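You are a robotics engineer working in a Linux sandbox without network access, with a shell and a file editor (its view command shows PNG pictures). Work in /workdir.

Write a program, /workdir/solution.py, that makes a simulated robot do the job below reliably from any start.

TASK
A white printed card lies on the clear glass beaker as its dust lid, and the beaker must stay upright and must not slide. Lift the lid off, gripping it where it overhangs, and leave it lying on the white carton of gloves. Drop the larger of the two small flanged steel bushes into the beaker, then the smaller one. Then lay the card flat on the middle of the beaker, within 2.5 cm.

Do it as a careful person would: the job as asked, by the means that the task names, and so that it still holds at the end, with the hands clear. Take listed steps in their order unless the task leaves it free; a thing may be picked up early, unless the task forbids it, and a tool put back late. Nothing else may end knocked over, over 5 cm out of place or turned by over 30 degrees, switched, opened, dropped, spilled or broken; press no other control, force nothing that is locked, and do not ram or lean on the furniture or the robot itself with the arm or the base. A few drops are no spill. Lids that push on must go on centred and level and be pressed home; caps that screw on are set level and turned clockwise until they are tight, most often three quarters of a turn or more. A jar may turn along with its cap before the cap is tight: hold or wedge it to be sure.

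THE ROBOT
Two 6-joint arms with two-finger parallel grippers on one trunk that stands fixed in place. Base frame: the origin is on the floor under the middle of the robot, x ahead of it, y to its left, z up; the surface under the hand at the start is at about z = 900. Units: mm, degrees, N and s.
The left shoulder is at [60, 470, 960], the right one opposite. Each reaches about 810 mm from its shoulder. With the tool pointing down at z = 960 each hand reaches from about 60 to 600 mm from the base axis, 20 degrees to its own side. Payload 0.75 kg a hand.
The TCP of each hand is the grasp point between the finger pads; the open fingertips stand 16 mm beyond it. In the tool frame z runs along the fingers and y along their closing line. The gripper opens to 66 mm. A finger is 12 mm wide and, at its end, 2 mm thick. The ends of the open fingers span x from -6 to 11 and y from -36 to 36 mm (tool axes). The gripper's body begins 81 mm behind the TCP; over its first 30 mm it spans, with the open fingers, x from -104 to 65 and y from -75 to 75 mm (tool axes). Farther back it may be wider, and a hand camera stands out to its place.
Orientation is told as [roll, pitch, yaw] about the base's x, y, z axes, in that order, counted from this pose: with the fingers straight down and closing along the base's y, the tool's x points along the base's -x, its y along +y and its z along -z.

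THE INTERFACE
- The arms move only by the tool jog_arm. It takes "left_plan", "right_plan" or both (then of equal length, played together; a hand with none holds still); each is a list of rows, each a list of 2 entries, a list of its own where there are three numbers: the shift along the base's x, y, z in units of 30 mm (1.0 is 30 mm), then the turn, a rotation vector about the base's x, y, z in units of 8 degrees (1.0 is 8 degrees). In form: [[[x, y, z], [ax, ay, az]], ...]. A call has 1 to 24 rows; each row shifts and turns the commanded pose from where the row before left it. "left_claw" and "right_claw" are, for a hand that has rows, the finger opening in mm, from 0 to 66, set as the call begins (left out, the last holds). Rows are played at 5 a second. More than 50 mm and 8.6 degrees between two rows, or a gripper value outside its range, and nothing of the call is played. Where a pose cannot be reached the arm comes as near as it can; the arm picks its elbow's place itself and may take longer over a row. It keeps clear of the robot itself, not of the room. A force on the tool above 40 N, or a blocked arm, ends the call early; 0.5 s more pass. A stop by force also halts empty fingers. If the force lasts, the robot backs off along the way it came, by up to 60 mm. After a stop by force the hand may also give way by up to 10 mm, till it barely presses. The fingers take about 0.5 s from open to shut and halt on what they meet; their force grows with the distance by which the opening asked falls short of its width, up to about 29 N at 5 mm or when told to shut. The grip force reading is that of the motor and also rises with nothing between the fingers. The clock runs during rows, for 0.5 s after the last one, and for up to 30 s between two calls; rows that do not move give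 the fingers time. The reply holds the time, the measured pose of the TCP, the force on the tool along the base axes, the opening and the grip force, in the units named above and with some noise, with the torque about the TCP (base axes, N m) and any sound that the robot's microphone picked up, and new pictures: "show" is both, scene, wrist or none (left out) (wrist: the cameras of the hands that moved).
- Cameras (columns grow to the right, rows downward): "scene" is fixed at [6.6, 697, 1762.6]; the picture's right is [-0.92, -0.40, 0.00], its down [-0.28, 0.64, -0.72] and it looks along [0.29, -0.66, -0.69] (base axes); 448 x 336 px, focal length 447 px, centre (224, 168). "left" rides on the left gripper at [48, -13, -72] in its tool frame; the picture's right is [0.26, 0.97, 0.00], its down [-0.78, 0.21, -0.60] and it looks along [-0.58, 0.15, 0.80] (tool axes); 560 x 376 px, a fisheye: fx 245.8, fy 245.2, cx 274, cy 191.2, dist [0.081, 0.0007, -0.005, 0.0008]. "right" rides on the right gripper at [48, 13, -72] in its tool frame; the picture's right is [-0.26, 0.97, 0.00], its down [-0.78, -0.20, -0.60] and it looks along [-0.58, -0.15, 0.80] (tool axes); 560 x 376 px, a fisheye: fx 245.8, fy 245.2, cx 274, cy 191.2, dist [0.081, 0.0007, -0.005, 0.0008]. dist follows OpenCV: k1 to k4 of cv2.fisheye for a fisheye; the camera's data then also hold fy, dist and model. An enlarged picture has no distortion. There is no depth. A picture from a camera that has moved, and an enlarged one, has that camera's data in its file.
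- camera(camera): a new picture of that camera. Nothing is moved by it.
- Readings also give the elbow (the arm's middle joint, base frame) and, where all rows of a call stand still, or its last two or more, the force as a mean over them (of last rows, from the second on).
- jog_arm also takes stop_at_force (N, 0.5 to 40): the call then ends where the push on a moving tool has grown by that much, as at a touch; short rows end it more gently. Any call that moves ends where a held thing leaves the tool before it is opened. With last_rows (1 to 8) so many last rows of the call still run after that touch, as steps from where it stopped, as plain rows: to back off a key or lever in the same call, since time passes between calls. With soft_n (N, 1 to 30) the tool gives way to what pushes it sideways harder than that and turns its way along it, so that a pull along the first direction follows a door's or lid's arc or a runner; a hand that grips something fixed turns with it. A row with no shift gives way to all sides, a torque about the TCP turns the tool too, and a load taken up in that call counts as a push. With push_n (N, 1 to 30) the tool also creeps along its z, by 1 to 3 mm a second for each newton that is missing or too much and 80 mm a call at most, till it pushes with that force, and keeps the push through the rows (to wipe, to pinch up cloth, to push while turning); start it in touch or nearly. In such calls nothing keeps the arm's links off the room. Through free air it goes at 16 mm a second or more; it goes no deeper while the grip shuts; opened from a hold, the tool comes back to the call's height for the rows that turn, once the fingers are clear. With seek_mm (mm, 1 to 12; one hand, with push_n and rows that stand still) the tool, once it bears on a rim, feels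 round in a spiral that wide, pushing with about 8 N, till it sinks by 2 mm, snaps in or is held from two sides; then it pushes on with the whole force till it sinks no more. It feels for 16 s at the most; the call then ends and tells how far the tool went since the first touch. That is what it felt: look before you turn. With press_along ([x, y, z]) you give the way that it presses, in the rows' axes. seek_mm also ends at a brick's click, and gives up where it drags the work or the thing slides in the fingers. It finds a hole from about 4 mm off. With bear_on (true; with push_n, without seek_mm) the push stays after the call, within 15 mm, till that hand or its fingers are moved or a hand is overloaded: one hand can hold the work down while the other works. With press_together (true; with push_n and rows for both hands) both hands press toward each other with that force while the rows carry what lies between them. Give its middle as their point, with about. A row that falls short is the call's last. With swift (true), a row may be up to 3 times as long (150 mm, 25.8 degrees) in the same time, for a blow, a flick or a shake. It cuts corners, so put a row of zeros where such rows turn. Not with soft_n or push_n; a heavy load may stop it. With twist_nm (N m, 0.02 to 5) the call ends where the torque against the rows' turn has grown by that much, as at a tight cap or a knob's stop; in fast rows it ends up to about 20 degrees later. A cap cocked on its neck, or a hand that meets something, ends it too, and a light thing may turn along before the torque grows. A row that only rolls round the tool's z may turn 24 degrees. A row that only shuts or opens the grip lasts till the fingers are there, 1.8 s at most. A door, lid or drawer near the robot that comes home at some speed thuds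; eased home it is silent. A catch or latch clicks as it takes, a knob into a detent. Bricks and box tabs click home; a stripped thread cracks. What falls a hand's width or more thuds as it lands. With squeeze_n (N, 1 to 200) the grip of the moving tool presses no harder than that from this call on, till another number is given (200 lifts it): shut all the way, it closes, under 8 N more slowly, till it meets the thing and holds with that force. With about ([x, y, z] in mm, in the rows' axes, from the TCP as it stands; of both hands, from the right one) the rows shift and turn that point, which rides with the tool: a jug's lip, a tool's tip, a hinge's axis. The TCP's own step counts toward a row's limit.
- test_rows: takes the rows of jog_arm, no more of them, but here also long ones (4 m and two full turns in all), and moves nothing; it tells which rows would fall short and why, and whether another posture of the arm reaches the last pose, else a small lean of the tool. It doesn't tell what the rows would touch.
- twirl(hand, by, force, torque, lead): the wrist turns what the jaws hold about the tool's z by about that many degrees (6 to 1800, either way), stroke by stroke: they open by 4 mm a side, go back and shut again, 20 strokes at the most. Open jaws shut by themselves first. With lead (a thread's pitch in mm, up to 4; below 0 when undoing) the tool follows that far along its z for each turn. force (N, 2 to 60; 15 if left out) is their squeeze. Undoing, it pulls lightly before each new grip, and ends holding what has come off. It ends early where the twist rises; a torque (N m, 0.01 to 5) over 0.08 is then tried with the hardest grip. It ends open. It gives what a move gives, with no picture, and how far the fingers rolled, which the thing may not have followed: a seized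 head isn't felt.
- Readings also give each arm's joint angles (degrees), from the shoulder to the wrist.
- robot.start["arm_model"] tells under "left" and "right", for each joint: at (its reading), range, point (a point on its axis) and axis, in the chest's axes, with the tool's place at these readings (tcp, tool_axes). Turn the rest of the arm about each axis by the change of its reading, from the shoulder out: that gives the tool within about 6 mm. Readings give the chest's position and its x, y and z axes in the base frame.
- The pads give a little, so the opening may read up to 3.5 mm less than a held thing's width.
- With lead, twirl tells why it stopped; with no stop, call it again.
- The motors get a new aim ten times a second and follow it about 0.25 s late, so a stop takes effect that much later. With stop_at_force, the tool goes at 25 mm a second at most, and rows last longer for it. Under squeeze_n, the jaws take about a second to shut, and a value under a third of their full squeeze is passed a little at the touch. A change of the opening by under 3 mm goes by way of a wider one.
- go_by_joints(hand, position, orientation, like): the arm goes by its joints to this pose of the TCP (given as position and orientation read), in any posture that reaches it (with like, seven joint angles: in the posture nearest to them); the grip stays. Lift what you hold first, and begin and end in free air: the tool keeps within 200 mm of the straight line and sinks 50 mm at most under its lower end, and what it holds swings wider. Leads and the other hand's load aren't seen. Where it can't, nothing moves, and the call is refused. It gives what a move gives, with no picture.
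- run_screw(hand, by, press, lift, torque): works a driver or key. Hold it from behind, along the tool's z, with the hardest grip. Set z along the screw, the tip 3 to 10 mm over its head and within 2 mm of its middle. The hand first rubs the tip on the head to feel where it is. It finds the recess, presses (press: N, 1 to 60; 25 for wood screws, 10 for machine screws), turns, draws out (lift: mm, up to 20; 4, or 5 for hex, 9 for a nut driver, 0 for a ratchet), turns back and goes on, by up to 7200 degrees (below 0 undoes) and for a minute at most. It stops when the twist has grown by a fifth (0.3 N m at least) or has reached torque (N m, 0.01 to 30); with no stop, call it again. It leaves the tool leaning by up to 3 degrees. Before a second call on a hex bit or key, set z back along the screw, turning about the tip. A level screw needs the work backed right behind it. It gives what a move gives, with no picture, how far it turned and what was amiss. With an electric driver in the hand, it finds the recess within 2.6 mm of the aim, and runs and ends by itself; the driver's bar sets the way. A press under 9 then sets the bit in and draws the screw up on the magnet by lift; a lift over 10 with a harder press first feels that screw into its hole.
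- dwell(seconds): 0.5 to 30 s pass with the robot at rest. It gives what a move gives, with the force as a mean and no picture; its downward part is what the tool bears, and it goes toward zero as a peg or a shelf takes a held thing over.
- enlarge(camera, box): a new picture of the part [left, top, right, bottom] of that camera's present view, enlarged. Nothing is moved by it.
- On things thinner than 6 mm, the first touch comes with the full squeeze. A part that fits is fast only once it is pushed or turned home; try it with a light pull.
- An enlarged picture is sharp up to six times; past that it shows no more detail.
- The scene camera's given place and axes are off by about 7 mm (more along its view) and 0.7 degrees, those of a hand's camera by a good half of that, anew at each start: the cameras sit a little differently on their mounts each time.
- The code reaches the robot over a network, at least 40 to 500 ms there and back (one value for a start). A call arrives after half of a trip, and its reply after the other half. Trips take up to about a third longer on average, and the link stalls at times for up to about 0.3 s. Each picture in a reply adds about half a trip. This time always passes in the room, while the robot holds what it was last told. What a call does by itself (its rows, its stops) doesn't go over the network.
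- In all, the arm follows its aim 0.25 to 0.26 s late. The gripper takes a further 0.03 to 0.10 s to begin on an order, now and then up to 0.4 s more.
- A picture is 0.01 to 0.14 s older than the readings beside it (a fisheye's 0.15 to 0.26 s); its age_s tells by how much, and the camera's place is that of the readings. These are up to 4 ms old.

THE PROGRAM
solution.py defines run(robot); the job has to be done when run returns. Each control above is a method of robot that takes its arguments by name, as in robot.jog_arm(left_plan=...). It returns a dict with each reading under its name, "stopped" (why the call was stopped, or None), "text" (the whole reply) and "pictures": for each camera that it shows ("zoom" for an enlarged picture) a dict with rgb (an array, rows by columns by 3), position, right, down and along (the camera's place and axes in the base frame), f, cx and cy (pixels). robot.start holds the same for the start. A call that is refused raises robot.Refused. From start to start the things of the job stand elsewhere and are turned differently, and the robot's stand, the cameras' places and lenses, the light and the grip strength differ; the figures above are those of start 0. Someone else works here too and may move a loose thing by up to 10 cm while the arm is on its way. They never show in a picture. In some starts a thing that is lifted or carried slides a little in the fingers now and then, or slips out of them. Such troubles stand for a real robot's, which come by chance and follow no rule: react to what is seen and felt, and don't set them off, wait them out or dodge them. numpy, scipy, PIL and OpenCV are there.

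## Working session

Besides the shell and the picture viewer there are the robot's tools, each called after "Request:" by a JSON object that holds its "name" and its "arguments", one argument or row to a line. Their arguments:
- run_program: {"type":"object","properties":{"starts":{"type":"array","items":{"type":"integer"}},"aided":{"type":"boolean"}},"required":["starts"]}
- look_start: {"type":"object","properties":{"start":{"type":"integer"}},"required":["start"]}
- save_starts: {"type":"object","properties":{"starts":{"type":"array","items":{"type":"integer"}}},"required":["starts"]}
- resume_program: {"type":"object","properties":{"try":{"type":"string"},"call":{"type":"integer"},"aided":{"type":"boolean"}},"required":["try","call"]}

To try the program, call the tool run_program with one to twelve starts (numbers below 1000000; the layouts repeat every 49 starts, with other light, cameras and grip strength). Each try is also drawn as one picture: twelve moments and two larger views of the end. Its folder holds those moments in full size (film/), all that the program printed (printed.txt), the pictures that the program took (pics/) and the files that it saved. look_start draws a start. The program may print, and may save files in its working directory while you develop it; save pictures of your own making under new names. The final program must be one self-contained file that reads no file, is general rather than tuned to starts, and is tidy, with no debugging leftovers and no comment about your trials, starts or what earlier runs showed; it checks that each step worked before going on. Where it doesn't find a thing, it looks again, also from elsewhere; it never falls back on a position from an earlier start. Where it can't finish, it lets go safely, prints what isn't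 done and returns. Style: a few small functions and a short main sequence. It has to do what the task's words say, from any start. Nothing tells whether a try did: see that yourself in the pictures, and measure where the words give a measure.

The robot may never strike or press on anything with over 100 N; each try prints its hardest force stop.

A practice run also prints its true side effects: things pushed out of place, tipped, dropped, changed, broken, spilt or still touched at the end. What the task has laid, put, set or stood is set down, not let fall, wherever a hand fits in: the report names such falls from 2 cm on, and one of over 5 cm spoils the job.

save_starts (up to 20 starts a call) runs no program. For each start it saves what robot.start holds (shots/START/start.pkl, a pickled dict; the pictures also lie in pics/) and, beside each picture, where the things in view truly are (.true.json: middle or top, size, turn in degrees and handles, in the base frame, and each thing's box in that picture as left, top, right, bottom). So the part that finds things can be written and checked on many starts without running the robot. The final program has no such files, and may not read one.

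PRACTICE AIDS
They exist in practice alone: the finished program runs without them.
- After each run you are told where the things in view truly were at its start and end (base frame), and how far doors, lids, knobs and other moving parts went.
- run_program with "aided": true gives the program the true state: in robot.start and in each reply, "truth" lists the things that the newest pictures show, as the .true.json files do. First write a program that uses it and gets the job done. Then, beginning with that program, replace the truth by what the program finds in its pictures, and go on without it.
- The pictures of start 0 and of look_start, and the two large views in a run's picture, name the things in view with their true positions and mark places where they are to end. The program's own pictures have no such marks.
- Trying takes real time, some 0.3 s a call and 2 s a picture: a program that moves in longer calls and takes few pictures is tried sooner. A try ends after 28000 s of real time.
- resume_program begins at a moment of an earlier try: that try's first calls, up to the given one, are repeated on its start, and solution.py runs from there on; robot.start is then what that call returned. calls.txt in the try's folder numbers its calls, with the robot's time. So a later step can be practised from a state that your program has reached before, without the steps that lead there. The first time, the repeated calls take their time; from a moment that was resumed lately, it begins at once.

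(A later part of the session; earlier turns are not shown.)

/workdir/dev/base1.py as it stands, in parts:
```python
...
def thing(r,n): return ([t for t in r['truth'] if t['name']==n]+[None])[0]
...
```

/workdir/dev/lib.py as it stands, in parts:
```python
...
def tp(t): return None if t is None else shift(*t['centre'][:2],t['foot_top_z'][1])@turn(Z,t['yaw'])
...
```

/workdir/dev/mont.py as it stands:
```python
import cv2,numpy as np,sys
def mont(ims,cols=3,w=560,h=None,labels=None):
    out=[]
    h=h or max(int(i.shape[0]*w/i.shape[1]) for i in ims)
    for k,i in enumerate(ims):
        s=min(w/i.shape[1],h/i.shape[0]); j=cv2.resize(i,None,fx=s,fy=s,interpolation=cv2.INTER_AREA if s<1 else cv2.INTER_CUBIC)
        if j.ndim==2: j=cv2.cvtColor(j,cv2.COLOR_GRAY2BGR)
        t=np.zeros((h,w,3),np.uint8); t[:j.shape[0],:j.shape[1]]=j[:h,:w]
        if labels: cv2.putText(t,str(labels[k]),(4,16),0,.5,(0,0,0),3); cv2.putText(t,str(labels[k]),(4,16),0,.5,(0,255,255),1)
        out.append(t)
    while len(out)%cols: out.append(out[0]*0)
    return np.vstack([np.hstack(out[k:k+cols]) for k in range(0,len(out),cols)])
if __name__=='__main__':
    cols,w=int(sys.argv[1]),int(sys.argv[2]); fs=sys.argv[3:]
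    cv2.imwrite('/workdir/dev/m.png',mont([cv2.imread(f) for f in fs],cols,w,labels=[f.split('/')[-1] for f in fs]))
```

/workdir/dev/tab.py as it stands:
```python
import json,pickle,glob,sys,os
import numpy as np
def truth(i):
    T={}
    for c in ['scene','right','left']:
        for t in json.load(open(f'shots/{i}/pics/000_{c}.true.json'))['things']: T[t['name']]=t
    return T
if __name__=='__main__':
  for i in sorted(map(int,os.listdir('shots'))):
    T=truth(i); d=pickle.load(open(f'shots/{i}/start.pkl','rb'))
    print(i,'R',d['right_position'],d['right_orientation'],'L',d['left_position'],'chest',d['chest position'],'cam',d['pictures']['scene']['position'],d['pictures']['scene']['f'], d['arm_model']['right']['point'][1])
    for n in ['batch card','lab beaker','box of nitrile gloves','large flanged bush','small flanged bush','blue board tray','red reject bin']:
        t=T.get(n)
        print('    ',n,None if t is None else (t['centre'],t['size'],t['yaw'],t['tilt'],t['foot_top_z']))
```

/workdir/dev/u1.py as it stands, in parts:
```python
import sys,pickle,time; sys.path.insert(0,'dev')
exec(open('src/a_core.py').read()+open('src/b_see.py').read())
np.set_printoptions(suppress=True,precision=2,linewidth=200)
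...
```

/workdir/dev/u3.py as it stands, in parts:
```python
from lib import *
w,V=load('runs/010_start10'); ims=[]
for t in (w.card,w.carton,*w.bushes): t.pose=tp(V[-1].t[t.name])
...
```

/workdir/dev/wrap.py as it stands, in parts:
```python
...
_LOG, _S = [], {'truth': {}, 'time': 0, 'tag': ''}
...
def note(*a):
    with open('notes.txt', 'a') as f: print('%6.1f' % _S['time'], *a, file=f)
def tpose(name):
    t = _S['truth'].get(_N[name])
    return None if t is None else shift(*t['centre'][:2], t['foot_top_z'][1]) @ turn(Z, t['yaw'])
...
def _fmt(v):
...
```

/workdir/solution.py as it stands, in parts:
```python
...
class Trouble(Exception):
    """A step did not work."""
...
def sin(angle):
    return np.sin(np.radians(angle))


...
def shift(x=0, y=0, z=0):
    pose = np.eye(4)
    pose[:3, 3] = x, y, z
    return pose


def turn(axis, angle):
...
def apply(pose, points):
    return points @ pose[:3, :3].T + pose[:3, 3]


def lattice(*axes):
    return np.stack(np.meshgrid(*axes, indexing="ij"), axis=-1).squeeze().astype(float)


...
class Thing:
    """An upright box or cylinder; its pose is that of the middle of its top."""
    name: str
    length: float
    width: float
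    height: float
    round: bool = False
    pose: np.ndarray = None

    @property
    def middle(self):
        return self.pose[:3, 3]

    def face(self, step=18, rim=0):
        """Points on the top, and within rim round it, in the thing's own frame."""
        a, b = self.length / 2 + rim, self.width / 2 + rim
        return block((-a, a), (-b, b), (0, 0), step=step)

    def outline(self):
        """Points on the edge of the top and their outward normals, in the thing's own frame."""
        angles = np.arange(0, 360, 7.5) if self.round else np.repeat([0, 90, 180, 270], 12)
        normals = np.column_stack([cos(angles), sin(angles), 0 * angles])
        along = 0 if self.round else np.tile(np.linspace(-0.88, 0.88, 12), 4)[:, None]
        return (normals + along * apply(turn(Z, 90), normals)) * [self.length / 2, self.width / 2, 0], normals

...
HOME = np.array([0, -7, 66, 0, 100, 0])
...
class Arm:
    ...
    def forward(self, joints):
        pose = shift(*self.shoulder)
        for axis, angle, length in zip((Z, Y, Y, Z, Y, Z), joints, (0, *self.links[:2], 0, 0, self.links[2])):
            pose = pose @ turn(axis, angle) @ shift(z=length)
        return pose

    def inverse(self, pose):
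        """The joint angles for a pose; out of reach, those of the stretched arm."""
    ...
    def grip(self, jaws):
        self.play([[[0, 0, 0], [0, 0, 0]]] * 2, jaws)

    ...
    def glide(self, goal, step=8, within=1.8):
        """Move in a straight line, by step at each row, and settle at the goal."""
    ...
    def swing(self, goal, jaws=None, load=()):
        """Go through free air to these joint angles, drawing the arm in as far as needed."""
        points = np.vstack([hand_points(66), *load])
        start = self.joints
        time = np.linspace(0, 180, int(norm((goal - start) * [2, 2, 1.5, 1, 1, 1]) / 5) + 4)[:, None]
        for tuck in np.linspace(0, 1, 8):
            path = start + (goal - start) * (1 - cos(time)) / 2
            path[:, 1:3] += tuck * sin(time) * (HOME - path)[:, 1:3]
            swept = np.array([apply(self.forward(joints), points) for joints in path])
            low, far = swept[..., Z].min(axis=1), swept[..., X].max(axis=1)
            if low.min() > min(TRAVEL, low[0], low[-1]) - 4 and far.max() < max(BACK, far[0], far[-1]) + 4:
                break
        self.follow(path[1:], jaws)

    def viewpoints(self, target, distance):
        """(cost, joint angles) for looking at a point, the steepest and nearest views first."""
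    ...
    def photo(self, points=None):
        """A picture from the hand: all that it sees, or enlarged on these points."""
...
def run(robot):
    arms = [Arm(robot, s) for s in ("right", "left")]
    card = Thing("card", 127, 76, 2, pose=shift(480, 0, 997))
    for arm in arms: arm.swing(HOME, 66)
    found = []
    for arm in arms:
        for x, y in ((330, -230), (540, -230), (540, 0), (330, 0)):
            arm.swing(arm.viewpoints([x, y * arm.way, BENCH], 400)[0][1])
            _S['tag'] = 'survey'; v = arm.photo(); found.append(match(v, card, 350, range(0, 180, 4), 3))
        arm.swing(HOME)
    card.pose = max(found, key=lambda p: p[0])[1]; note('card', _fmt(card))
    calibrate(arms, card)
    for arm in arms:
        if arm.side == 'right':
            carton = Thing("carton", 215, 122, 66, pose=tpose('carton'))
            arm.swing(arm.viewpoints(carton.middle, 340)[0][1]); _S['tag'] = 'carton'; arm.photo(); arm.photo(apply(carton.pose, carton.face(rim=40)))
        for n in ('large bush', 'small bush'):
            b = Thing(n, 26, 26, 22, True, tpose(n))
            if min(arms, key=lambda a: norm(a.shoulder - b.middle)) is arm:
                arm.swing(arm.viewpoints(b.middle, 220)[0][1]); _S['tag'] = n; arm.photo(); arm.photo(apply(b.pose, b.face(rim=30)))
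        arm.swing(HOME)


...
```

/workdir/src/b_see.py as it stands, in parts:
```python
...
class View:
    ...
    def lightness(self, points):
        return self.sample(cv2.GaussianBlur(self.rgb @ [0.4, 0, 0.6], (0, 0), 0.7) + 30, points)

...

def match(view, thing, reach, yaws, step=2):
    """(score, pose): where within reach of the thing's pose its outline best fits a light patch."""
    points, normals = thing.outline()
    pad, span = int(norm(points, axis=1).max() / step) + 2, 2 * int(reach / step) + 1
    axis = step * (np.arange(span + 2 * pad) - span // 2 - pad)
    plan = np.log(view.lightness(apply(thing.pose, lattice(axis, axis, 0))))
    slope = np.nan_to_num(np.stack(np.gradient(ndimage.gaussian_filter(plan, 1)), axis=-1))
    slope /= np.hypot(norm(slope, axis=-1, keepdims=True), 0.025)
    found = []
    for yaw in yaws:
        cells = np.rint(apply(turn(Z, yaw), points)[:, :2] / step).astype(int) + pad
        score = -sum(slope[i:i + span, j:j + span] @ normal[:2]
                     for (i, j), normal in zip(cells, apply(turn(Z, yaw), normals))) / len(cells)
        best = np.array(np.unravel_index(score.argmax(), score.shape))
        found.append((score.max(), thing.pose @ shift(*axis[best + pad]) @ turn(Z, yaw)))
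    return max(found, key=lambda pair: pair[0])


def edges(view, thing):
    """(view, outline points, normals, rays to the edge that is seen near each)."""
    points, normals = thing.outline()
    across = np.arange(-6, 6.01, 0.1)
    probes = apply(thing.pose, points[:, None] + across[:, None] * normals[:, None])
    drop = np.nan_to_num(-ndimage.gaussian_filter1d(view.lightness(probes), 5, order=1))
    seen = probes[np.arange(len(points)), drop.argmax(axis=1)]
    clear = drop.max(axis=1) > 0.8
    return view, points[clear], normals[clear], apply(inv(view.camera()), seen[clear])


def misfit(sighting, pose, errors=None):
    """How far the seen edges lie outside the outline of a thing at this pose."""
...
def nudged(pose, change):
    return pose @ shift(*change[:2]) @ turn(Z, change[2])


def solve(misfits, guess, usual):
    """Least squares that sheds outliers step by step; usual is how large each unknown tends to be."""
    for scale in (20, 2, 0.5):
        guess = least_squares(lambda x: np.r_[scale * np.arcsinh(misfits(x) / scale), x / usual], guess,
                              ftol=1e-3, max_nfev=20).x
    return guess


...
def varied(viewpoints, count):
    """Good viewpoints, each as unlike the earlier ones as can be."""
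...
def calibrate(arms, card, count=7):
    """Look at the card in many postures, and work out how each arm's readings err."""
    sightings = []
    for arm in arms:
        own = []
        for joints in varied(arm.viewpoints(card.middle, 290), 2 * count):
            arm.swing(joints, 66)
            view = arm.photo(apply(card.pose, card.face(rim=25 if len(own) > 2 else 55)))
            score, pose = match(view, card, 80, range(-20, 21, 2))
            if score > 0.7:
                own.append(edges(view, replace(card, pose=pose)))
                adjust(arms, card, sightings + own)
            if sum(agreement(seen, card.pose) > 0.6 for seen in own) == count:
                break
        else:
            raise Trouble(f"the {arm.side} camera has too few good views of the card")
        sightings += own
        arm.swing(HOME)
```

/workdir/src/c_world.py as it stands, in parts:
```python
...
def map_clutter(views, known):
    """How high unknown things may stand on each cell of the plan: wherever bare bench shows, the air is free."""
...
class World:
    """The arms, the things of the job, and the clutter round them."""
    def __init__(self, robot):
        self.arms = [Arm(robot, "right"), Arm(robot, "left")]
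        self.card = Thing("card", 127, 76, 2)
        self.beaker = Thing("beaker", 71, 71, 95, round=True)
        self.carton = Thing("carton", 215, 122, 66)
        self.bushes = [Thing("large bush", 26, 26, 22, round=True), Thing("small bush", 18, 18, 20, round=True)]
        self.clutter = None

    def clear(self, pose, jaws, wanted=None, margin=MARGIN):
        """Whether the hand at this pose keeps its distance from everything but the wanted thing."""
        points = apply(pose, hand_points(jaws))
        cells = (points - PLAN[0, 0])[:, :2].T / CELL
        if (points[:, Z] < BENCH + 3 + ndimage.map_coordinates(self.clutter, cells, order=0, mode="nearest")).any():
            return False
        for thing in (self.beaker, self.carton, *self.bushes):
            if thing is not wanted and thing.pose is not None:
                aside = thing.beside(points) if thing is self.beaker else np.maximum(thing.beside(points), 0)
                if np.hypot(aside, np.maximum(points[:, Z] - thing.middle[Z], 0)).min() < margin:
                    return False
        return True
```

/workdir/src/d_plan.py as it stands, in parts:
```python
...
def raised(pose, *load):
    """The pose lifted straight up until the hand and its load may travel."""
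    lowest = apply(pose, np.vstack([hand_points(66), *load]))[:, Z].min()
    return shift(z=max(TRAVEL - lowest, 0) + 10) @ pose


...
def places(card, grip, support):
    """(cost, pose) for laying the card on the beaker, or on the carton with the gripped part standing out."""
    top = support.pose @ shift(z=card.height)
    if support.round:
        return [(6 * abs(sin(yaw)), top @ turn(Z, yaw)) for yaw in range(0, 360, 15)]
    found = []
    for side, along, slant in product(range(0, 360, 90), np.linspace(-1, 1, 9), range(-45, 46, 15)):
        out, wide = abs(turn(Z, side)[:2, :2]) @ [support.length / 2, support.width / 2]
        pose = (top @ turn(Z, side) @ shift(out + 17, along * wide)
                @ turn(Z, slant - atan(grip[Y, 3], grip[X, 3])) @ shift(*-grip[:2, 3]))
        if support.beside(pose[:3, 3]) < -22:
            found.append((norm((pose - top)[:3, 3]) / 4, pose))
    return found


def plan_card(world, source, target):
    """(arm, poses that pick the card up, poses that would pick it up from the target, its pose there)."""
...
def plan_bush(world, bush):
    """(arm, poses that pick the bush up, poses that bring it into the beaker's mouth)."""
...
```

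View /workdir/dev/m.png

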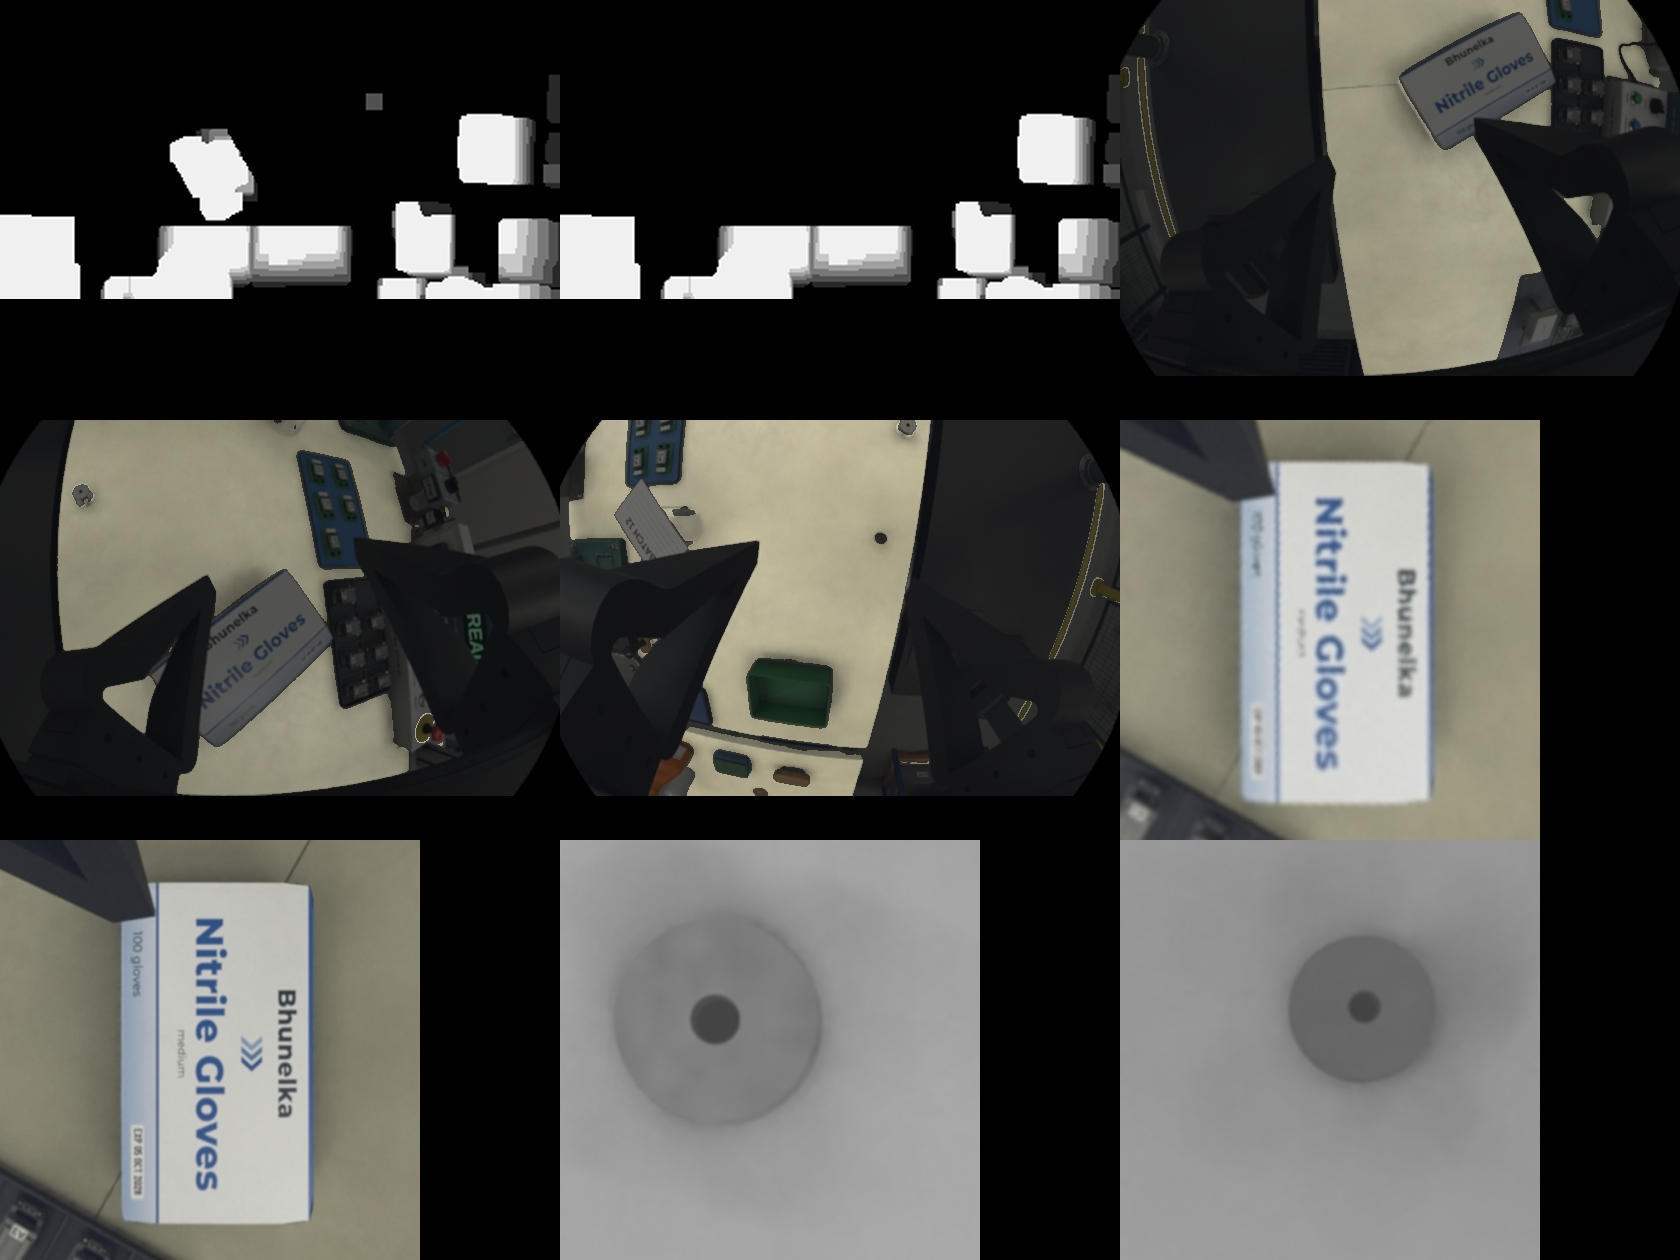

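```bash
cd /workdir && python3 - <<'EOF'
s=open('src/b_see.py').read()
a=s.index('def match('); b=s.index('def edges(')
s=s[:a]+'''def fitness(view, pose, outlines, reach, step, signed):
    """(shifts, score of each outline at each shift): how well edges run along it in the plane of the pose.

    Signed, only edges count that are lighter on the inside.
    """
    pad, span = int(norm(outlines[0][0], axis=1).max() / step) + 2, 2 * int(reach / step) + 1
    axis = step * (np.arange(span + 2 * pad) - span // 2 - pad)
    plan = np.log(view.lightness(apply(pose, lattice(axis, axis, 0))))
    slope = np.nan_to_num(np.tensordot([1, 1j], np.gradient(ndimage.gaussian_filter(plan, 1)), 1))
    slope = (slope / np.hypot(abs(slope), 0.025 if signed else 0.008)).astype(np.complex64)
    power = 1 if signed else 2
    field = (-slope) ** power
    scores = []
    for points, normals in outlines:
        cells = np.rint(points[:, :2] / step).astype(int) + pad
        scores.append(sum((field[i:i + span, j:j + span] * complex(x, -y) ** power).real
                          for (i, j), (x, y, _) in zip(cells, normals)) / len(cells))
    return axis[pad:-pad], np.array(scores)


def match(view, thing, reach, step=2):
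    """(score, pose): where the thing is best seen within reach of its present pose."""
    if thing.rings:
        yaws, scores = [0], 0
        for width, depth in thing.rings:
            outline = replace(thing, length=width, width=width).outline()
            shifts, score = fitness(view, thing.pose @ shift(z=-depth), [outline], reach, max(thing.width / 70, 0.5), False)
            scores += score / len(thing.rings)
    else:
        yaws = range(-90, 90, 3)
        outlines = [apply(turn(Z, yaw), np.array(thing.outline())) for yaw in yaws]
        shifts, scores = fitness(view, thing.pose, outlines, reach, step, True)
    k, i, j = np.unravel_index(scores.argmax(), scores.shape)
    return float(scores.max()), nudged(thing.pose, (shifts[i], shifts[j], yaws[k]))


'''+s[b:]
s=s.replace("match(view, card, 80, range(-20, 21, 2))","match(view, card, 80)")
open('src/b_see.py','w').write(s)
for f in 'a_core','d_plan','c_world':
    s=open(f'src/{f}.py').read()
    s=s.replace("    round: bool = False\n","    rings: tuple = ()  # of a round thing: (width, depth below the top) of the circles that show on it\n").replace("self.round","self.rings").replace("support.round","support.rings")
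    s=s.replace('95, round=True)','95, ((71, 0), (67, 92)))').replace('''[Thing("large bush", 26, 26, 22, round=True), Thing("small bush", 18, 18, 20, round=True)]''','''[Thing("large bush", 25, 25, 22, ((25, 0), (5.8, 0))),
                       Thing("small bush", 18, 18, 20, ((17.6, 0), (3.8, 0)))]''').replace("215, 122, 66","211, 117, 66")
    if f=='c_world': s=s.replace('''    def clear(self''','''    def nearest(self, thing):
        return min(self.arms, key=lambda arm: norm(arm.shoulder - thing.middle))

    def park(self, but=None):
        for arm in self.arms:
            if arm is not but and abs(arm.joints - HOME).max() > 10:
                arm.swing(HOME, 66)

    def clear(self''')
    if f=='a_core': s=s.replace("[2, 2, 1.5, 1, 1, 1]) / 5) + 4)","[2, 2, 1.5, 1, 1, 1]) / 7) + 4)")
    open(f'src/{f}.py','w').write(s)
EOF
cat > dev/exp2.py <<'EOF'
def survey(world):
    views = []
    for arm in world.arms:
        world.park(but=arm)
        for waist, wrist in ((20, 112), (20, 88), (50, 88), (55, 112)):
            arm.swing(np.array([waist * arm.way, 8, 57, 0, wrist, 0]), 66)
            views.append(arm.photo())
    world.park()
    return views

def find(views, thing, top):
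    thing.pose = shift(450, 0, top)
    score, thing.pose = max((match(view, thing, 450, 3) for view in views), key=lambda pair: pair[0])

def locate(world, thing):
    arm = world.nearest(thing)
    world.park(but=arm)
    for joints in varied(arm.viewpoints(thing.middle, 230 + 0.6 * thing.length), 2):
        arm.swing(joints, 66)
        view = arm.photo(apply(thing.pose, thing.face(rim=110)))
        score, pose = match(view, thing, 110)
        if not thing.rings:
            seen = edges(view, replace(thing, pose=pose))
            pose = nudged(pose, solve(lambda x: misfit(seen, nudged(pose, x)), np.zeros(3), 100))
        note('seen', _fmt(replace(thing, pose=pose)), 'rel', (pose - cheat(thing))[:2, 3])
        if norm((pose - cheat(thing))[:2, 3]) < 5:
            thing.pose = pose
            return
    thing.pose = cheat(thing); print('cheated', thing.name)

def cheat(thing): return shift(*_S['off']) @ tpose(thing.name) @ shift(-2 if thing.name == 'beaker' else 0)
def snap(arm, tag, thing=None, rim=40):
    old, _S['tag'] = _S['tag'], tag; v = arm.photo(None if thing is None else apply(thing.pose, thing.face(rim=rim))); _S['tag'] = old; return v

def move_card(world, source, target):
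    arm, pick, lay, pose = plan_card(world, source, target)
    world.park(but=arm)
    arm.swing(arm.inverse(pick[0]), CARD_JAWS); snap(arm, 'hover', world.card)
    arm.glide(pick[1], 12); snap(arm, 'beside')
    if norm((cheat(world.card) - world.card.pose)[:2, 3]) > 8: arm.glide(pick[0], 15, 9); raise Trouble('card moved')
    arm.glide(pick[2]); snap(arm, 'under')
    arm.glide(pick[3], 4, 3)
    arm.grip(0)
    load = [apply(inv(pick[2]) @ world.card.pose, world.card.face())]
    arm.glide(pick[4], 10, 9)
    arm.swing(arm.inverse(lay[4]), load=load); snap(arm, 'carry')
    if norm((cheat(target) - target.pose)[:2, 3]) > 8: print('target moved'); lay = [cheat(target) @ inv(target.pose) @ p for p in lay]; pose = cheat(target) @ inv(target.pose) @ pose; arm.swing(arm.inverse(lay[4]))
    arm.glide(shift(z=12) @ lay[3])
    arm.glide(lay[3], 4, 3)
    arm.grip(CARD_JAWS)
    arm.glide(lay[2], 4, 3); snap(arm, 'laid')
    arm.glide(lay[1], 8, 9)
    arm.glide(lay[0], 15, 9)
    world.card.pose = pose
    note('LAID rel', (cheat(world.card) - pose)[:3, 3])

def drop_bush(world, bush):
    locate(world, bush)
    arm, pick, drop = plan_bush(world, bush)
    world.park(but=arm)
    arm.swing(arm.inverse(pick[0]), bush.width + 18); v = snap(arm, 'hover:' + bush.name, bush); note('hover rel', (match(v, bush, 30)[1] - cheat(bush))[:2, 3])
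    arm.glide(shift(z=40) @ pick[1], 20); v = snap(arm, 'near:' + bush.name, bush); note('near rel', (match(v, bush, 30)[1] - cheat(bush))[:2, 3])
    if norm((cheat(bush) - bush.pose)[:2, 3]) > 8: arm.glide(pick[0], 15, 9); raise Trouble('bush moved')
    arm.glide(pick[1])
    arm.grip(0)
    arm.glide(pick[0], 20, 9); snap(arm, 'held')
    arm.swing(arm.inverse(drop[0])); snap(arm, 'over', world.beaker, 80)
    if norm((cheat(world.beaker) - world.beaker.pose)[:2, 3]) > 8: print('beaker moved'); drop = [shift(*(cheat(world.beaker) - world.beaker.pose)[:2, 3]) @ p for p in drop]; arm.swing(arm.inverse(drop[0]))
    arm.glide(drop[1])
    arm.grip(bush.width + 6)
    arm.glide(drop[0], 10, 9)
    bush.pose = None

def run(robot):
    world = World(robot)
    views = survey(world)
    find(views, world.card, 997)
    calibrate(world.arms, world.card)
    _S['off'] = (world.card.pose - tpose('card'))[:2, 3]
    world.beaker.pose = world.card.pose @ shift(z=-2)
    find(views, world.carton, 966)
    for b in world.bushes: b.pose = cheat(b)
    locate(world, world.carton)
    world.clutter = map_clutter(views, [world.beaker, world.carton, *world.bushes])
    def away(): locate(world, world.card); move_card(world, world.beaker, world.carton); locate(world, world.card); locate(world, world.beaker)
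    def back(): locate(world, world.carton); locate(world, world.card); move_card(world, world.carton, world.beaker); locate(world, world.card)
    def large(): drop_bush(world, world.bushes[0]); locate(world, world.beaker)
    def small(): drop_bush(world, world.bushes[1]); locate(world, world.beaker)
    for step in (away, large, small, back):
        for k in range(2):
            try: step(); break
            except Trouble as e:
                print(step.__name__, e)
                for arm in world.arms:
                    if abs(arm.joints - HOME).max() > 10: snap(arm, 'trouble'); arm.glide(raised(arm.pose), 10, 20)
                if 'moved' not in str(e):
                    for t in (world.card, *world.bushes): t.pose = cheat(t); locate(world, t)
                    return
    world.park()
EOF
cat src/?_*.py dev/exp2.py dev/wrap.py > solution.py; python3 -c "import solution"
sed -i "s/print('%6.1f' % _S\['time'\], \*a, file=f)/print('%6.1f %4d' % (_S['time'], _tm.time() - _S.setdefault('t0', _tm.time())), *a, file=f)/" dev/wrap.py; cat src/?_*.py dev/exp2.py dev/wrap.py > solution.py
cat > dev/u4.py <<'EOF'
from lib import *
w,V=load('runs/010_start10'); ims=[]
for t in (w.card,w.carton,*w.bushes): t.pose=tp(V[-1].t[t.name])
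for v in V:
    if 'bush' in v.tag:
        for b in w.bushes:
            t0=time.time(); p0=tp(v.t[v.tag]); s,p=match(v,replace(b,pose=p0),110); print(v.tag,'dist' in v.data,b.name,round(s,2),(p-p0)[:2,3],time.time()-t0)
for b in w.bushes: print([(round(s,2),(p-b.pose)[:2,3]) for s,p in (match(v,b,150) for v in V[:10])])
t0=time.time(); print(match(V[4],w.card,450,3),time.time()-t0)
EOF
python3 dev/u4.py
cat > dev/dry.py <<'EOF'
# kinematic dry run of solution.py with stored pictures: finds crashes only
import sys,pickle; sys.path.insert(0,'/workdir'); import os; os.makedirs('/tmp/dry',exist_ok=True); os.chdir('/tmp/dry')
if os.path.exists('notes.txt'): os.remove('notes.txt')
import solution as S, numpy as np, cv2
from scipy.spatial.transform import Rotation as Rot
L=pickle.load(open('/workdir/'+sys.argv[1]+'/log.pkl','rb'))
class R:
    start=dict(L['start'],truth=list(L['views'][-1]['truth'].values())); Refused=KeyError
    def __init__(s): s.r=dict(s.start); s.cmd={}
    def jog_arm(s,**k):
        side='left' if 'left_plan' in k else 'right'; a=S._S['arms'][side]; P=s.cmd.setdefault(side,a.forward(a.reading))
        for d,w in k[side+'_plan']:
            assert np.linalg.norm(d)*30<50 and np.linalg.norm(w)*8<8.6
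            P[:3,3]+=np.array(d)*30; P[:3,:3]=Rot.from_rotvec(np.array(w)*8,degrees=True).as_matrix()@P[:3,:3]
        q=a.inverse(P); q=q+[0,a.links[:2]@S.sin([q[1],q[1]+q[2]])/340,.45,0,0,0]
        s.r=dict(s.r,time=s.r['time']+.2*len(k[side+'_plan'])+.7); s.r[side+'_joint angles']=np.insert((q-S.CRANK)*[a.way,1,1,a.way,1,a.way],2,0); s.r[side+'_opening']=k.get(side+'_claw',s.r[side+'_opening']); return s.r
    def pic(s,side,zoom):
        a=S._S['arms'][side]; e=min((e for e in L['views'] if e['side']==side and ('dist' not in e['pic'])==zoom),key=lambda e:abs(e['reading']-a.reading).sum()); return dict(e['pic'],rgb=cv2.imdecode(e['pic']['rgb'],1))
    def camera(s,camera): return {'pictures':{camera:s.pic(camera,False)}}
    def enlarge(s,camera,box): return {'pictures':{'zoom':s.pic(camera,True)}}
S.calibrate=lambda *a:None
S.run(R()); print(S._S['time'],S._S['n'])
EOF
python3 dev/dry.py runs/010_start10
```

```text
large bush True large bush 0.95 [-7.2  1.6] 0.10126614570617676
large bush True small bush 0.48 [-7.2  1.6] 0.0744011402130127
large bush False large bush 0.95 [-7.2  1.6] 0.07557082176208496
large bush False small bush 0.48 [-7.2  1.6] 0.07429385185241699
small bush True large bush 0.62 [-6.1  1.8] 0.07926559448242188
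small bush True small bush 0.96 [-6.1  1.8] 0.07323360443115234
small bush False large bush 0.5 [-6.1  1.8] 0.07559752464294434
small bush False small bush 0.97 [-6.1  1.8] 0.07755756378173828
[(0.14, array([103.6,   5.2])), (0.92, array([-7.5,  2.5])), (0.17, array([ -51.8, -120.4])), (0.53, array([-4.1, -0.1])), (0.86, array([-5. ,  1.2])), (0.76, array([-6. ,  0.9])), (0.75, array([-7.8,  1.9])), (0.89, array([-8.7,  1.2])), (0.68, array([-6.9,  2.2])), (0.89, array([-6.7,  1.7]))]
[(0.0, array([ -63. , -187.2])), (0.72, array([-6.8,  2.1])), (0.0, array([ -82.9, -195.3])), (0.25, array([ -59.1, -127.4])), (0.29, array([ -23.9, -170.4])), (0.2, array([ -27.3, -172.8])), (0.82, array([-5.9,  1.4])), (0.69, array([-6.1,  1.8])), (0.77, array([-6.1,  1.8])), (0.84, array([-6.2,  0.7]))]
(0.7297176718711853, array([[  1. ,   0.1,   0. , 954.3],
       [ -0.1,   1. ,   0. , -23.9],
       [  0. ,   0. ,   1. , 997. ],
       [  0. ,   0. ,   0. ,   1. ]])) 0.24938654899597168
cheated carton
cheated card
cheated card
cheated beaker
cheated large bush
cheated beaker
cheated small bush
cheated beaker
cheated carton
cheated card
cheated card
511.79999999999933 184
```

Request:
{"name": "run_program", "arguments": {
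  "starts": [0,1,2,3,4,13],
  "aided": true
}}

```text
start 0: the program ran to its end; ended at 509 s after 193 calls; force stops 0; side effects: none; picture: runs/011_start0/film.png
truly, at the start (base frame, mm): batch card middle [490.0, -25.0, 996.0], turned 92.0 degrees; box of nitrile gloves middle [404.0, -339.0, 933.0], turned 161.0 degrees; large flanged bush middle [284.0, -19.0, 911.0], turned -169.0 degrees; lab beaker middle [488.0, -25.0, 947.0], turned 3.0 degrees; small flanged bush middle [275.0, 35.0, 910.0], turned 1.0 degrees; bench brush middle [400.0, 610.0, 917.0], turned 175.0 degrees; green pass bin middle [328.0, 300.0, 927.0], turned 90.0 degrees; green circuit board middle [584.0, -195.0, 910.0], turned 94.0 degrees; ink pad middle [603.0, 405.0, 908.0], turned -90.0 degrees; green circuit board middle [584.0, -121.0, 910.0], turned 86.0 degrees; cleaning sponge middle [570.0, 610.0, 916.0]; green circuit board middle [584.0, -269.0, 910.0], turned 93.0 degrees; blue board tray middle [613.0, -195.0, 904.0], turned 90.0 degrees; small silver module middle [583.0, -368.0, 918.0], turned 93.0 degrees; shims drawer middle [392.0, -265.0, 763.0], slid to 0.0 (shut 0.0, open 340.0); green circuit board middle [642.0, -195.0, 910.0], turned 91.0 degrees
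truly, at the end (base frame, mm): batch card middle [490.0, -24.0, 996.0], turned 93.0 degrees; box of nitrile gloves middle [404.0, -339.0, 933.0], turned 161.0 degrees; large flanged bush middle [491.0, -20.0, 915.0], turned -160.0 degrees; lab beaker middle [488.0, -25.0, 947.0], turned 2.0 degrees; small flanged bush middle [494.0, -20.0, 937.0], turned -5.0 degrees; bench brush middle [400.0, 610.0, 917.0], turned 175.0 degrees; green pass bin middle [328.0, 300.0, 927.0], turned 90.0 degrees; small silver module middle [583.0, -478.0, 918.0], turned 89.0 degrees; small silver module middle [583.0, -423.0, 918.0], turned 91.0 degrees; small silver module middle [583.0, -533.0, 918.0], turned 87.0 degrees; ink pad middle [603.0, 405.0, 908.0], turned -90.0 degrees; small silver module middle [583.0, -368.0, 918.0], turned 93.0 degrees; cleaning sponge middle [570.0, 610.0, 916.0]; black module tray middle [613.0, -450.0, 906.0], turned 90.0 degrees; small silver module middle [643.0, -478.0, 918.0], turned 90.0 degrees; small silver module middle [643.0, -423.0, 918.0], turned 92.0 degrees
truly, parts that move: shims drawer slides from 0 (shut) to 340 (open) mm: 0 at the start, 0 to 0 on the way, 0 at the end; bench scale tare button slides from 0 (shut) to 2 (open) mm: -0 at the start, -0 to -0 on the way, -0 at the end; marking press lever turns from 0 (shut) to 80 (open) degrees: -0 at the start, -0 to -0 on the way, -0 at the end; press ram slides from -1 (shut) to 52 (open) mm: -0 at the start, -0 to -0 on the way, -0 at the end; tools drawer slides from 0 (shut) to 340 (open) mm: 0 at the start, 0 to 0 on the way, 0 at the end; packing drawer slides from 0 (shut) to 340 (open) mm: 0 at the start, 0 to 0 on the way, 0 at the end
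large bush moved

start 1: the program ran to its end; ended at 534 s after 184 calls; force stops 0; side effects: none; picture: runs/011_start1/film.png
truly, at the start (base frame, mm): batch card middle [437.0, -50.0, 996.0], turned 180.0 degrees; box of nitrile gloves middle [387.0, -337.0, 933.0], turned -2.0 degrees; large flanged bush middle [252.0, -72.0, 911.0], turned -3.0 degrees; lab beaker middle [437.0, -52.0, 947.0], turned 90.0 degrees; small flanged bush middle [346.0, -17.0, 910.0], turned 109.0 degrees; green pass bin middle [287.0, 350.0, 927.0], turned 90.0 degrees; bench brush middle [400.0, 660.0, 917.0], turned 175.0 degrees; green circuit board middle [543.0, -219.0, 910.0], turned 93.0 degrees; green circuit board middle [543.0, -145.0, 910.0], turned 94.0 degrees; ink pad middle [562.0, 455.0, 908.0], turned -90.0 degrees; small silver module middle [542.0, -318.0, 918.0], turned 93.0 degrees; green circuit board middle [543.0, -71.0, 910.0], turned 86.0 degrees; blue board tray middle [572.0, -145.0, 904.0], turned 90.0 degrees; small silver module middle [542.0, -373.0, 918.0], turned 91.0 degrees; green circuit board middle [601.0, -145.0, 910.0], turned 91.0 degrees; green circuit board middle [601.0, -71.0, 910.0], turned 92.0 degrees
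truly, at the end (base frame, mm): batch card middle [438.0, -50.0, 996.0], turned -180.0 degrees; box of nitrile gloves middle [387.0, -337.0, 933.0], turned -2.0 degrees; lab beaker middle [437.0, -52.0, 947.0], turned 90.0 degrees; small flanged bush middle [435.0, -68.0, 913.0], turned 159.0 degrees; green pass bin middle [287.0, 350.0, 927.0], turned 90.0 degrees; bench brush middle [400.0, 660.0, 917.0], turned 175.0 degrees; small silver module middle [542.0, -483.0, 918.0], turned 87.0 degrees; small silver module middle [542.0, -428.0, 918.0], turned 89.0 degrees; ink pad middle [562.0, 455.0, 908.0], turned -90.0 degrees; small silver module middle [542.0, -373.0, 918.0], turned 91.0 degrees; small silver module middle [542.0, -318.0, 918.0], turned 93.0 degrees; black module tray middle [572.0, -400.0, 906.0], turned 90.0 degrees; small silver module middle [602.0, -483.0, 918.0], turned 88.0 degrees; small silver module middle [602.0, -428.0, 918.0], turned 90.0 degrees; small silver module middle [602.0, -373.0, 918.0], turned 92.0 degrees; cleaning sponge middle [570.0, 660.0, 916.0]
truly, parts that move: shims drawer slides from 0 (shut) to 340 (open) mm: 0 at the start, 0 to 0 on the way, 0 at the end; bench scale tare button slides from 0 (shut) to 2 (open) mm: -0 at the start, -0 to -0 on the way, -0 at the end; tools drawer slides from 0 (shut) to 340 (open) mm: 0 at the start, 0 to 0 on the way, 0 at the end; marking press lever turns from 0 (shut) to 80 (open) degrees: -0 at the start, -0 to -0 on the way, -0 at the end; press ram slides from -1 (shut) to 52 (open) mm: -0 at the start, -0 to -0 on the way, -0 at the end; blue program key slides from 0 (shut) to 4 (open) mm: -0 at the start, -0 to -0 on the way, -0 at the end; yellow insulation key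 slides from 0 (shut) to 4 (open) mm: -0 at the start, -0 to -0 on the way, -0 at the end; green test key slides from 0 (shut) to 4 (open) mm: -0 at the start, -0 to -0 on the way, -0 at the end
cheated carton
cheated card

start 2: the program ran to its end; ended at 553 s after 190 calls; force stops 0; side effects: none; picture: runs/011_start2/film.png
truly, at the start (base frame, mm): batch card middle [451.0, -50.0, 996.0], turned 180.0 degrees; box of nitrile gloves middle [388.0, -239.0, 933.0], turned 157.0 degrees; large flanged bush middle [331.0, -42.0, 911.0], turned -125.0 degrees; lab beaker middle [451.0, -52.0, 947.0], turned 90.0 degrees; small flanged bush middle [248.0, -5.0, 910.0], turned -115.0 degrees; green pass bin middle [301.0, 350.0, 927.0], turned 90.0 degrees; bench brush middle [400.0, 660.0, 917.0], turned 175.0 degrees; ink pad middle [576.0, 455.0, 908.0], turned -90.0 degrees; green circuit board middle [557.0, -219.0, 910.0], turned 93.0 degrees; green circuit board middle [557.0, -145.0, 910.0], turned 94.0 degrees; small silver module middle [556.0, -318.0, 918.0], turned 93.0 degrees; green circuit board middle [557.0, -71.0, 910.0], turned 86.0 degrees; blue board tray middle [586.0, -145.0, 904.0], turned 90.0 degrees; small silver module middle [556.0, -373.0, 918.0], turned 91.0 degrees; cleaning sponge middle [570.0, 660.0, 916.0]; green circuit board middle [615.0, -145.0, 910.0], turned 91.0 degrees
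truly, at the end (base frame, mm): batch card middle [453.0, -55.0, 996.0], turned -179.0 degrees; box of nitrile gloves middle [388.0, -239.0, 933.0], turned 157.0 degrees; large flanged bush middle [452.0, -50.0, 915.0], turned -115.0 degrees; lab beaker middle [451.0, -52.0, 947.0], turned 90.0 degrees; small flanged bush middle [457.0, -45.0, 937.0], turned -130.0 degrees; green pass bin middle [301.0, 350.0, 927.0], turned 90.0 degrees; bench brush middle [400.0, 660.0, 917.0], turned 175.0 degrees; small silver module middle [556.0, -483.0, 918.0], turned 87.0 degrees; small silver module middle [556.0, -428.0, 918.0], turned 89.0 degrees; ink pad middle [576.0, 455.0, 908.0], turned -90.0 degrees; small silver module middle [556.0, -373.0, 918.0], turned 91.0 degrees; small silver module middle [556.0, -318.0, 918.0], turned 93.0 degrees; black module tray middle [586.0, -400.0, 906.0], turned 90.0 degrees; small silver module middle [616.0, -483.0, 918.0], turned 88.0 degrees; small silver module middle [616.0, -428.0, 918.0], turned 90.0 degrees; small silver module middle [616.0, -373.0, 918.0], turned 92.0 degrees
truly, parts that move: shims drawer slides from 0 (shut) to 340 (open) mm: 0 at the start, 0 to 0 on the way, 0 at the end; bench scale tare button slides from 0 (shut) to 2 (open) mm: -0 at the start, -0 to -0 on the way, -0 at the end; marking press lever turns from 0 (shut) to 80 (open) degrees: -0 at the start, -0 to -0 on the way, -0 at the end; tools drawer slides from 0 (shut) to 340 (open) mm: 0 at the start, 0 to 0 on the way, 0 at the end; press ram slides from -1 (shut) to 52 (open) mm: -0 at the start, -0 to -0 on the way, -0 at the end; spares drawer slides from 0 (shut) to 340 (open) mm: 0 at the start, 0 to 0 on the way, 0 at the end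; packing drawer slides from 0 (shut) to 340 (open) mm: 0 at the start, 0 to 0 on the way, 0 at the end

start 3: the program ran to its end; ended at 565 s after 201 calls; force stops 0; side effects: none; picture: runs/011_start3/film.png
truly, at the start (base frame, mm): batch card middle [531.0, 50.0, 996.0], turned 180.0 degrees; box of nitrile gloves middle [425.0, -252.0, 933.0], turned -87.0 degrees; large flanged bush middle [454.0, 11.0, 911.0], turned 180.0 degrees; lab beaker middle [531.0, 48.0, 947.0], turned 90.0 degrees; small flanged bush middle [336.0, 235.0, 910.0], turned 158.0 degrees; small silver module middle [636.0, -383.0, 918.0], turned 87.0 degrees; green pass bin middle [381.0, 450.0, 927.0], turned 90.0 degrees; small silver module middle [636.0, -328.0, 918.0], turned 89.0 degrees
truly, at the end (base frame, mm): batch card middle [534.0, 49.0, 996.0], turned -91.0 degrees; box of nitrile gloves middle [425.0, -252.0, 933.0], turned -87.0 degrees; lab beaker middle [531.0, 48.0, 947.0], turned 90.0 degrees; small flanged bush middle [545.0, 37.0, 935.0], turned 156.0 degrees; green pass bin middle [381.0, 450.0, 927.0], turned 90.0 degrees; small silver module middle [636.0, -383.0, 918.0], turned 87.0 degrees; ink pad middle [656.0, 555.0, 908.0], turned -90.0 degrees
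truly, parts that move: tools drawer slides from 0 (shut) to 340 (open) mm: 0 at the start, 0 to 0 on the way, 0 at the end; shims drawer slides from 0 (shut) to 340 (open) mm: 0 at the start, 0 to 0 on the way, 0 at the end; marking press lever turns from 0 (shut) to 80 (open) degrees: -0 at the start, -0 to -0 on the way, -0 at the end; press ram slides from -1 (shut) to 52 (open) mm: -0 at the start, -0 to -0 on the way, -0 at the end; spares drawer slides from 0 (shut) to 340 (open) mm: 0 at the start, 0 to 0 on the way, 0 at the end; packing drawer slides from 0 (shut) to 340 (open) mm: 0 at the start, 0 to 0 on the way, 0 at the end
cheated beaker
cheated beaker

start 4: the program ran to its end; ended at 520 s after 198 calls; force stops 0; side effects: none; picture: runs/011_start4/film.png
truly, at the start (base frame, mm): batch card middle [580.0, 43.0, 996.0], turned 119.0 degrees; box of nitrile gloves middle [442.0, -388.0, 933.0], turned -64.0 degrees; large flanged bush middle [373.0, 66.0, 911.0], turned 52.0 degrees; lab beaker middle [578.0, 42.0, 947.0], turned 29.0 degrees; small flanged bush middle [412.0, -37.0, 910.0], turned -161.0 degrees; green pass bin middle [400.0, 350.0, 927.0], turned 90.0 degrees
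truly, at the end (base frame, mm): batch card middle [569.0, 45.0, 996.0], turned 118.0 degrees; box of nitrile gloves middle [442.0, -388.0, 933.0], turned -64.0 degrees; lab beaker middle [579.0, 42.0, 947.0], turned 29.0 degrees; small flanged bush middle [567.0, 56.0, 913.0], turned -139.0 degrees; green pass bin middle [400.0, 350.0, 927.0], turned 90.0 degrees; bench brush middle [500.0, 660.0, 917.0], turned 175.0 degrees; small silver module middle [655.0, -482.0, 918.0], turned 87.0 degrees; small silver module middle [655.0, -427.0, 918.0], turned 89.0 degrees; ink pad middle [675.0, 455.0, 908.0], turned -90.0 degrees
truly, parts that move: shims drawer slides from 0 (shut) to 340 (open) mm: 0 at the start, 0 to 0 on the way, 0 at the end; tools drawer slides from 0 (shut) to 340 (open) mm: 0 at the start, 0 to 0 on the way, 0 at the end; marking press lever turns from 0 (shut) to 80 (open) degrees: -0 at the start, -0 to -0 on the way, -0 at the end; press ram slides from -1 (shut) to 52 (open) mm: -0 at the start, -0 to -0 on the way, -0 at the end; bench scale tare button slides from 0 (shut) to 2 (open) mm: -0 at the start, -0 to -0 on the way, -0 at the end; spares drawer slides from 0 (shut) to 340 (open) mm: 0 at the start, 0 to 0 on the way, 0 at the end; packing drawer slides from 0 (shut) to 340 (open) mm: 0 at the start, 0 to 0 on the way, 0 at the end

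start 13: the program ran to its end; ended at 567 s after 208 calls; force stops 0; side effects: none; picture: runs/011_start13/film.png
truly, at the start (base frame, mm): batch card middle [582.0, 50.0, 996.0], turned 138.0 degrees; box of nitrile gloves middle [440.0, -352.0, 933.0], turned 87.0 degrees; large flanged bush middle [472.0, -118.0, 911.0], turned -74.0 degrees; lab beaker middle [581.0, 49.0, 947.0], turned 48.0 degrees; small flanged bush middle [488.0, 56.0, 910.0], turned -148.0 degrees; green pass bin middle [372.0, 350.0, 927.0], turned 90.0 degrees; bench brush middle [450.0, 660.0, 917.0], turned 175.0 degrees; ink pad middle [647.0, 455.0, 908.0], turned -90.0 degrees
truly, at the end (base frame, mm): batch card middle [580.0, 48.0, 996.0], turned 137.0 degrees; box of nitrile gloves middle [440.0, -352.0, 933.0], turned 87.0 degrees; lab beaker middle [581.0, 49.0, 947.0], turned 48.0 degrees; small flanged bush middle [599.0, 42.0, 913.0], turned -100.0 degrees; green pass bin middle [372.0, 350.0, 927.0], turned 90.0 degrees; bench brush middle [450.0, 660.0, 917.0], turned 175.0 degrees; small silver module middle [627.0, -483.0, 918.0], turned 87.0 degrees; small silver module middle [627.0, -428.0, 918.0], turned 89.0 degrees; ink pad middle [647.0, 455.0, 908.0], turned -90.0 degrees; small silver module middle [627.0, -373.0, 918.0], turned 91.0 degrees; small silver module middle [627.0, -318.0, 918.0], turned 93.0 degrees
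truly, parts that move: bench scale tare button slides from 0 (shut) to 2 (open) mm: -0 at the start, -0 to -0 on the way, -0 at the end; marking press lever turns from 0 (shut) to 80 (open) degrees: -0 at the start, -0 to -0 on the way, -0 at the end; shims drawer slides from 0 (shut) to 340 (open) mm: 0 at the start, 0 to 0 on the way, 0 at the end; tools drawer slides from 0 (shut) to 340 (open) mm: 0 at the start, 0 to 0 on the way, 0 at the end; press ram slides from -1 (shut) to 52 (open) mm: -0 at the start, -0 to -0 on the way, -0 at the end; gauge plunger slides from 0 (shut) to 20 (open) mm: -0 at the start, -0 to -0 on the way, -0 at the end; spares drawer slides from 0 (shut) to 340 (open) mm: 0 at the start, 0 to 0 on the way, 0 at the end; height gauge slide slides from 0 (shut) to 80 (open) mm: 80 at the start, 80 to 80 on the way, 80 at the end
large bush moved
```

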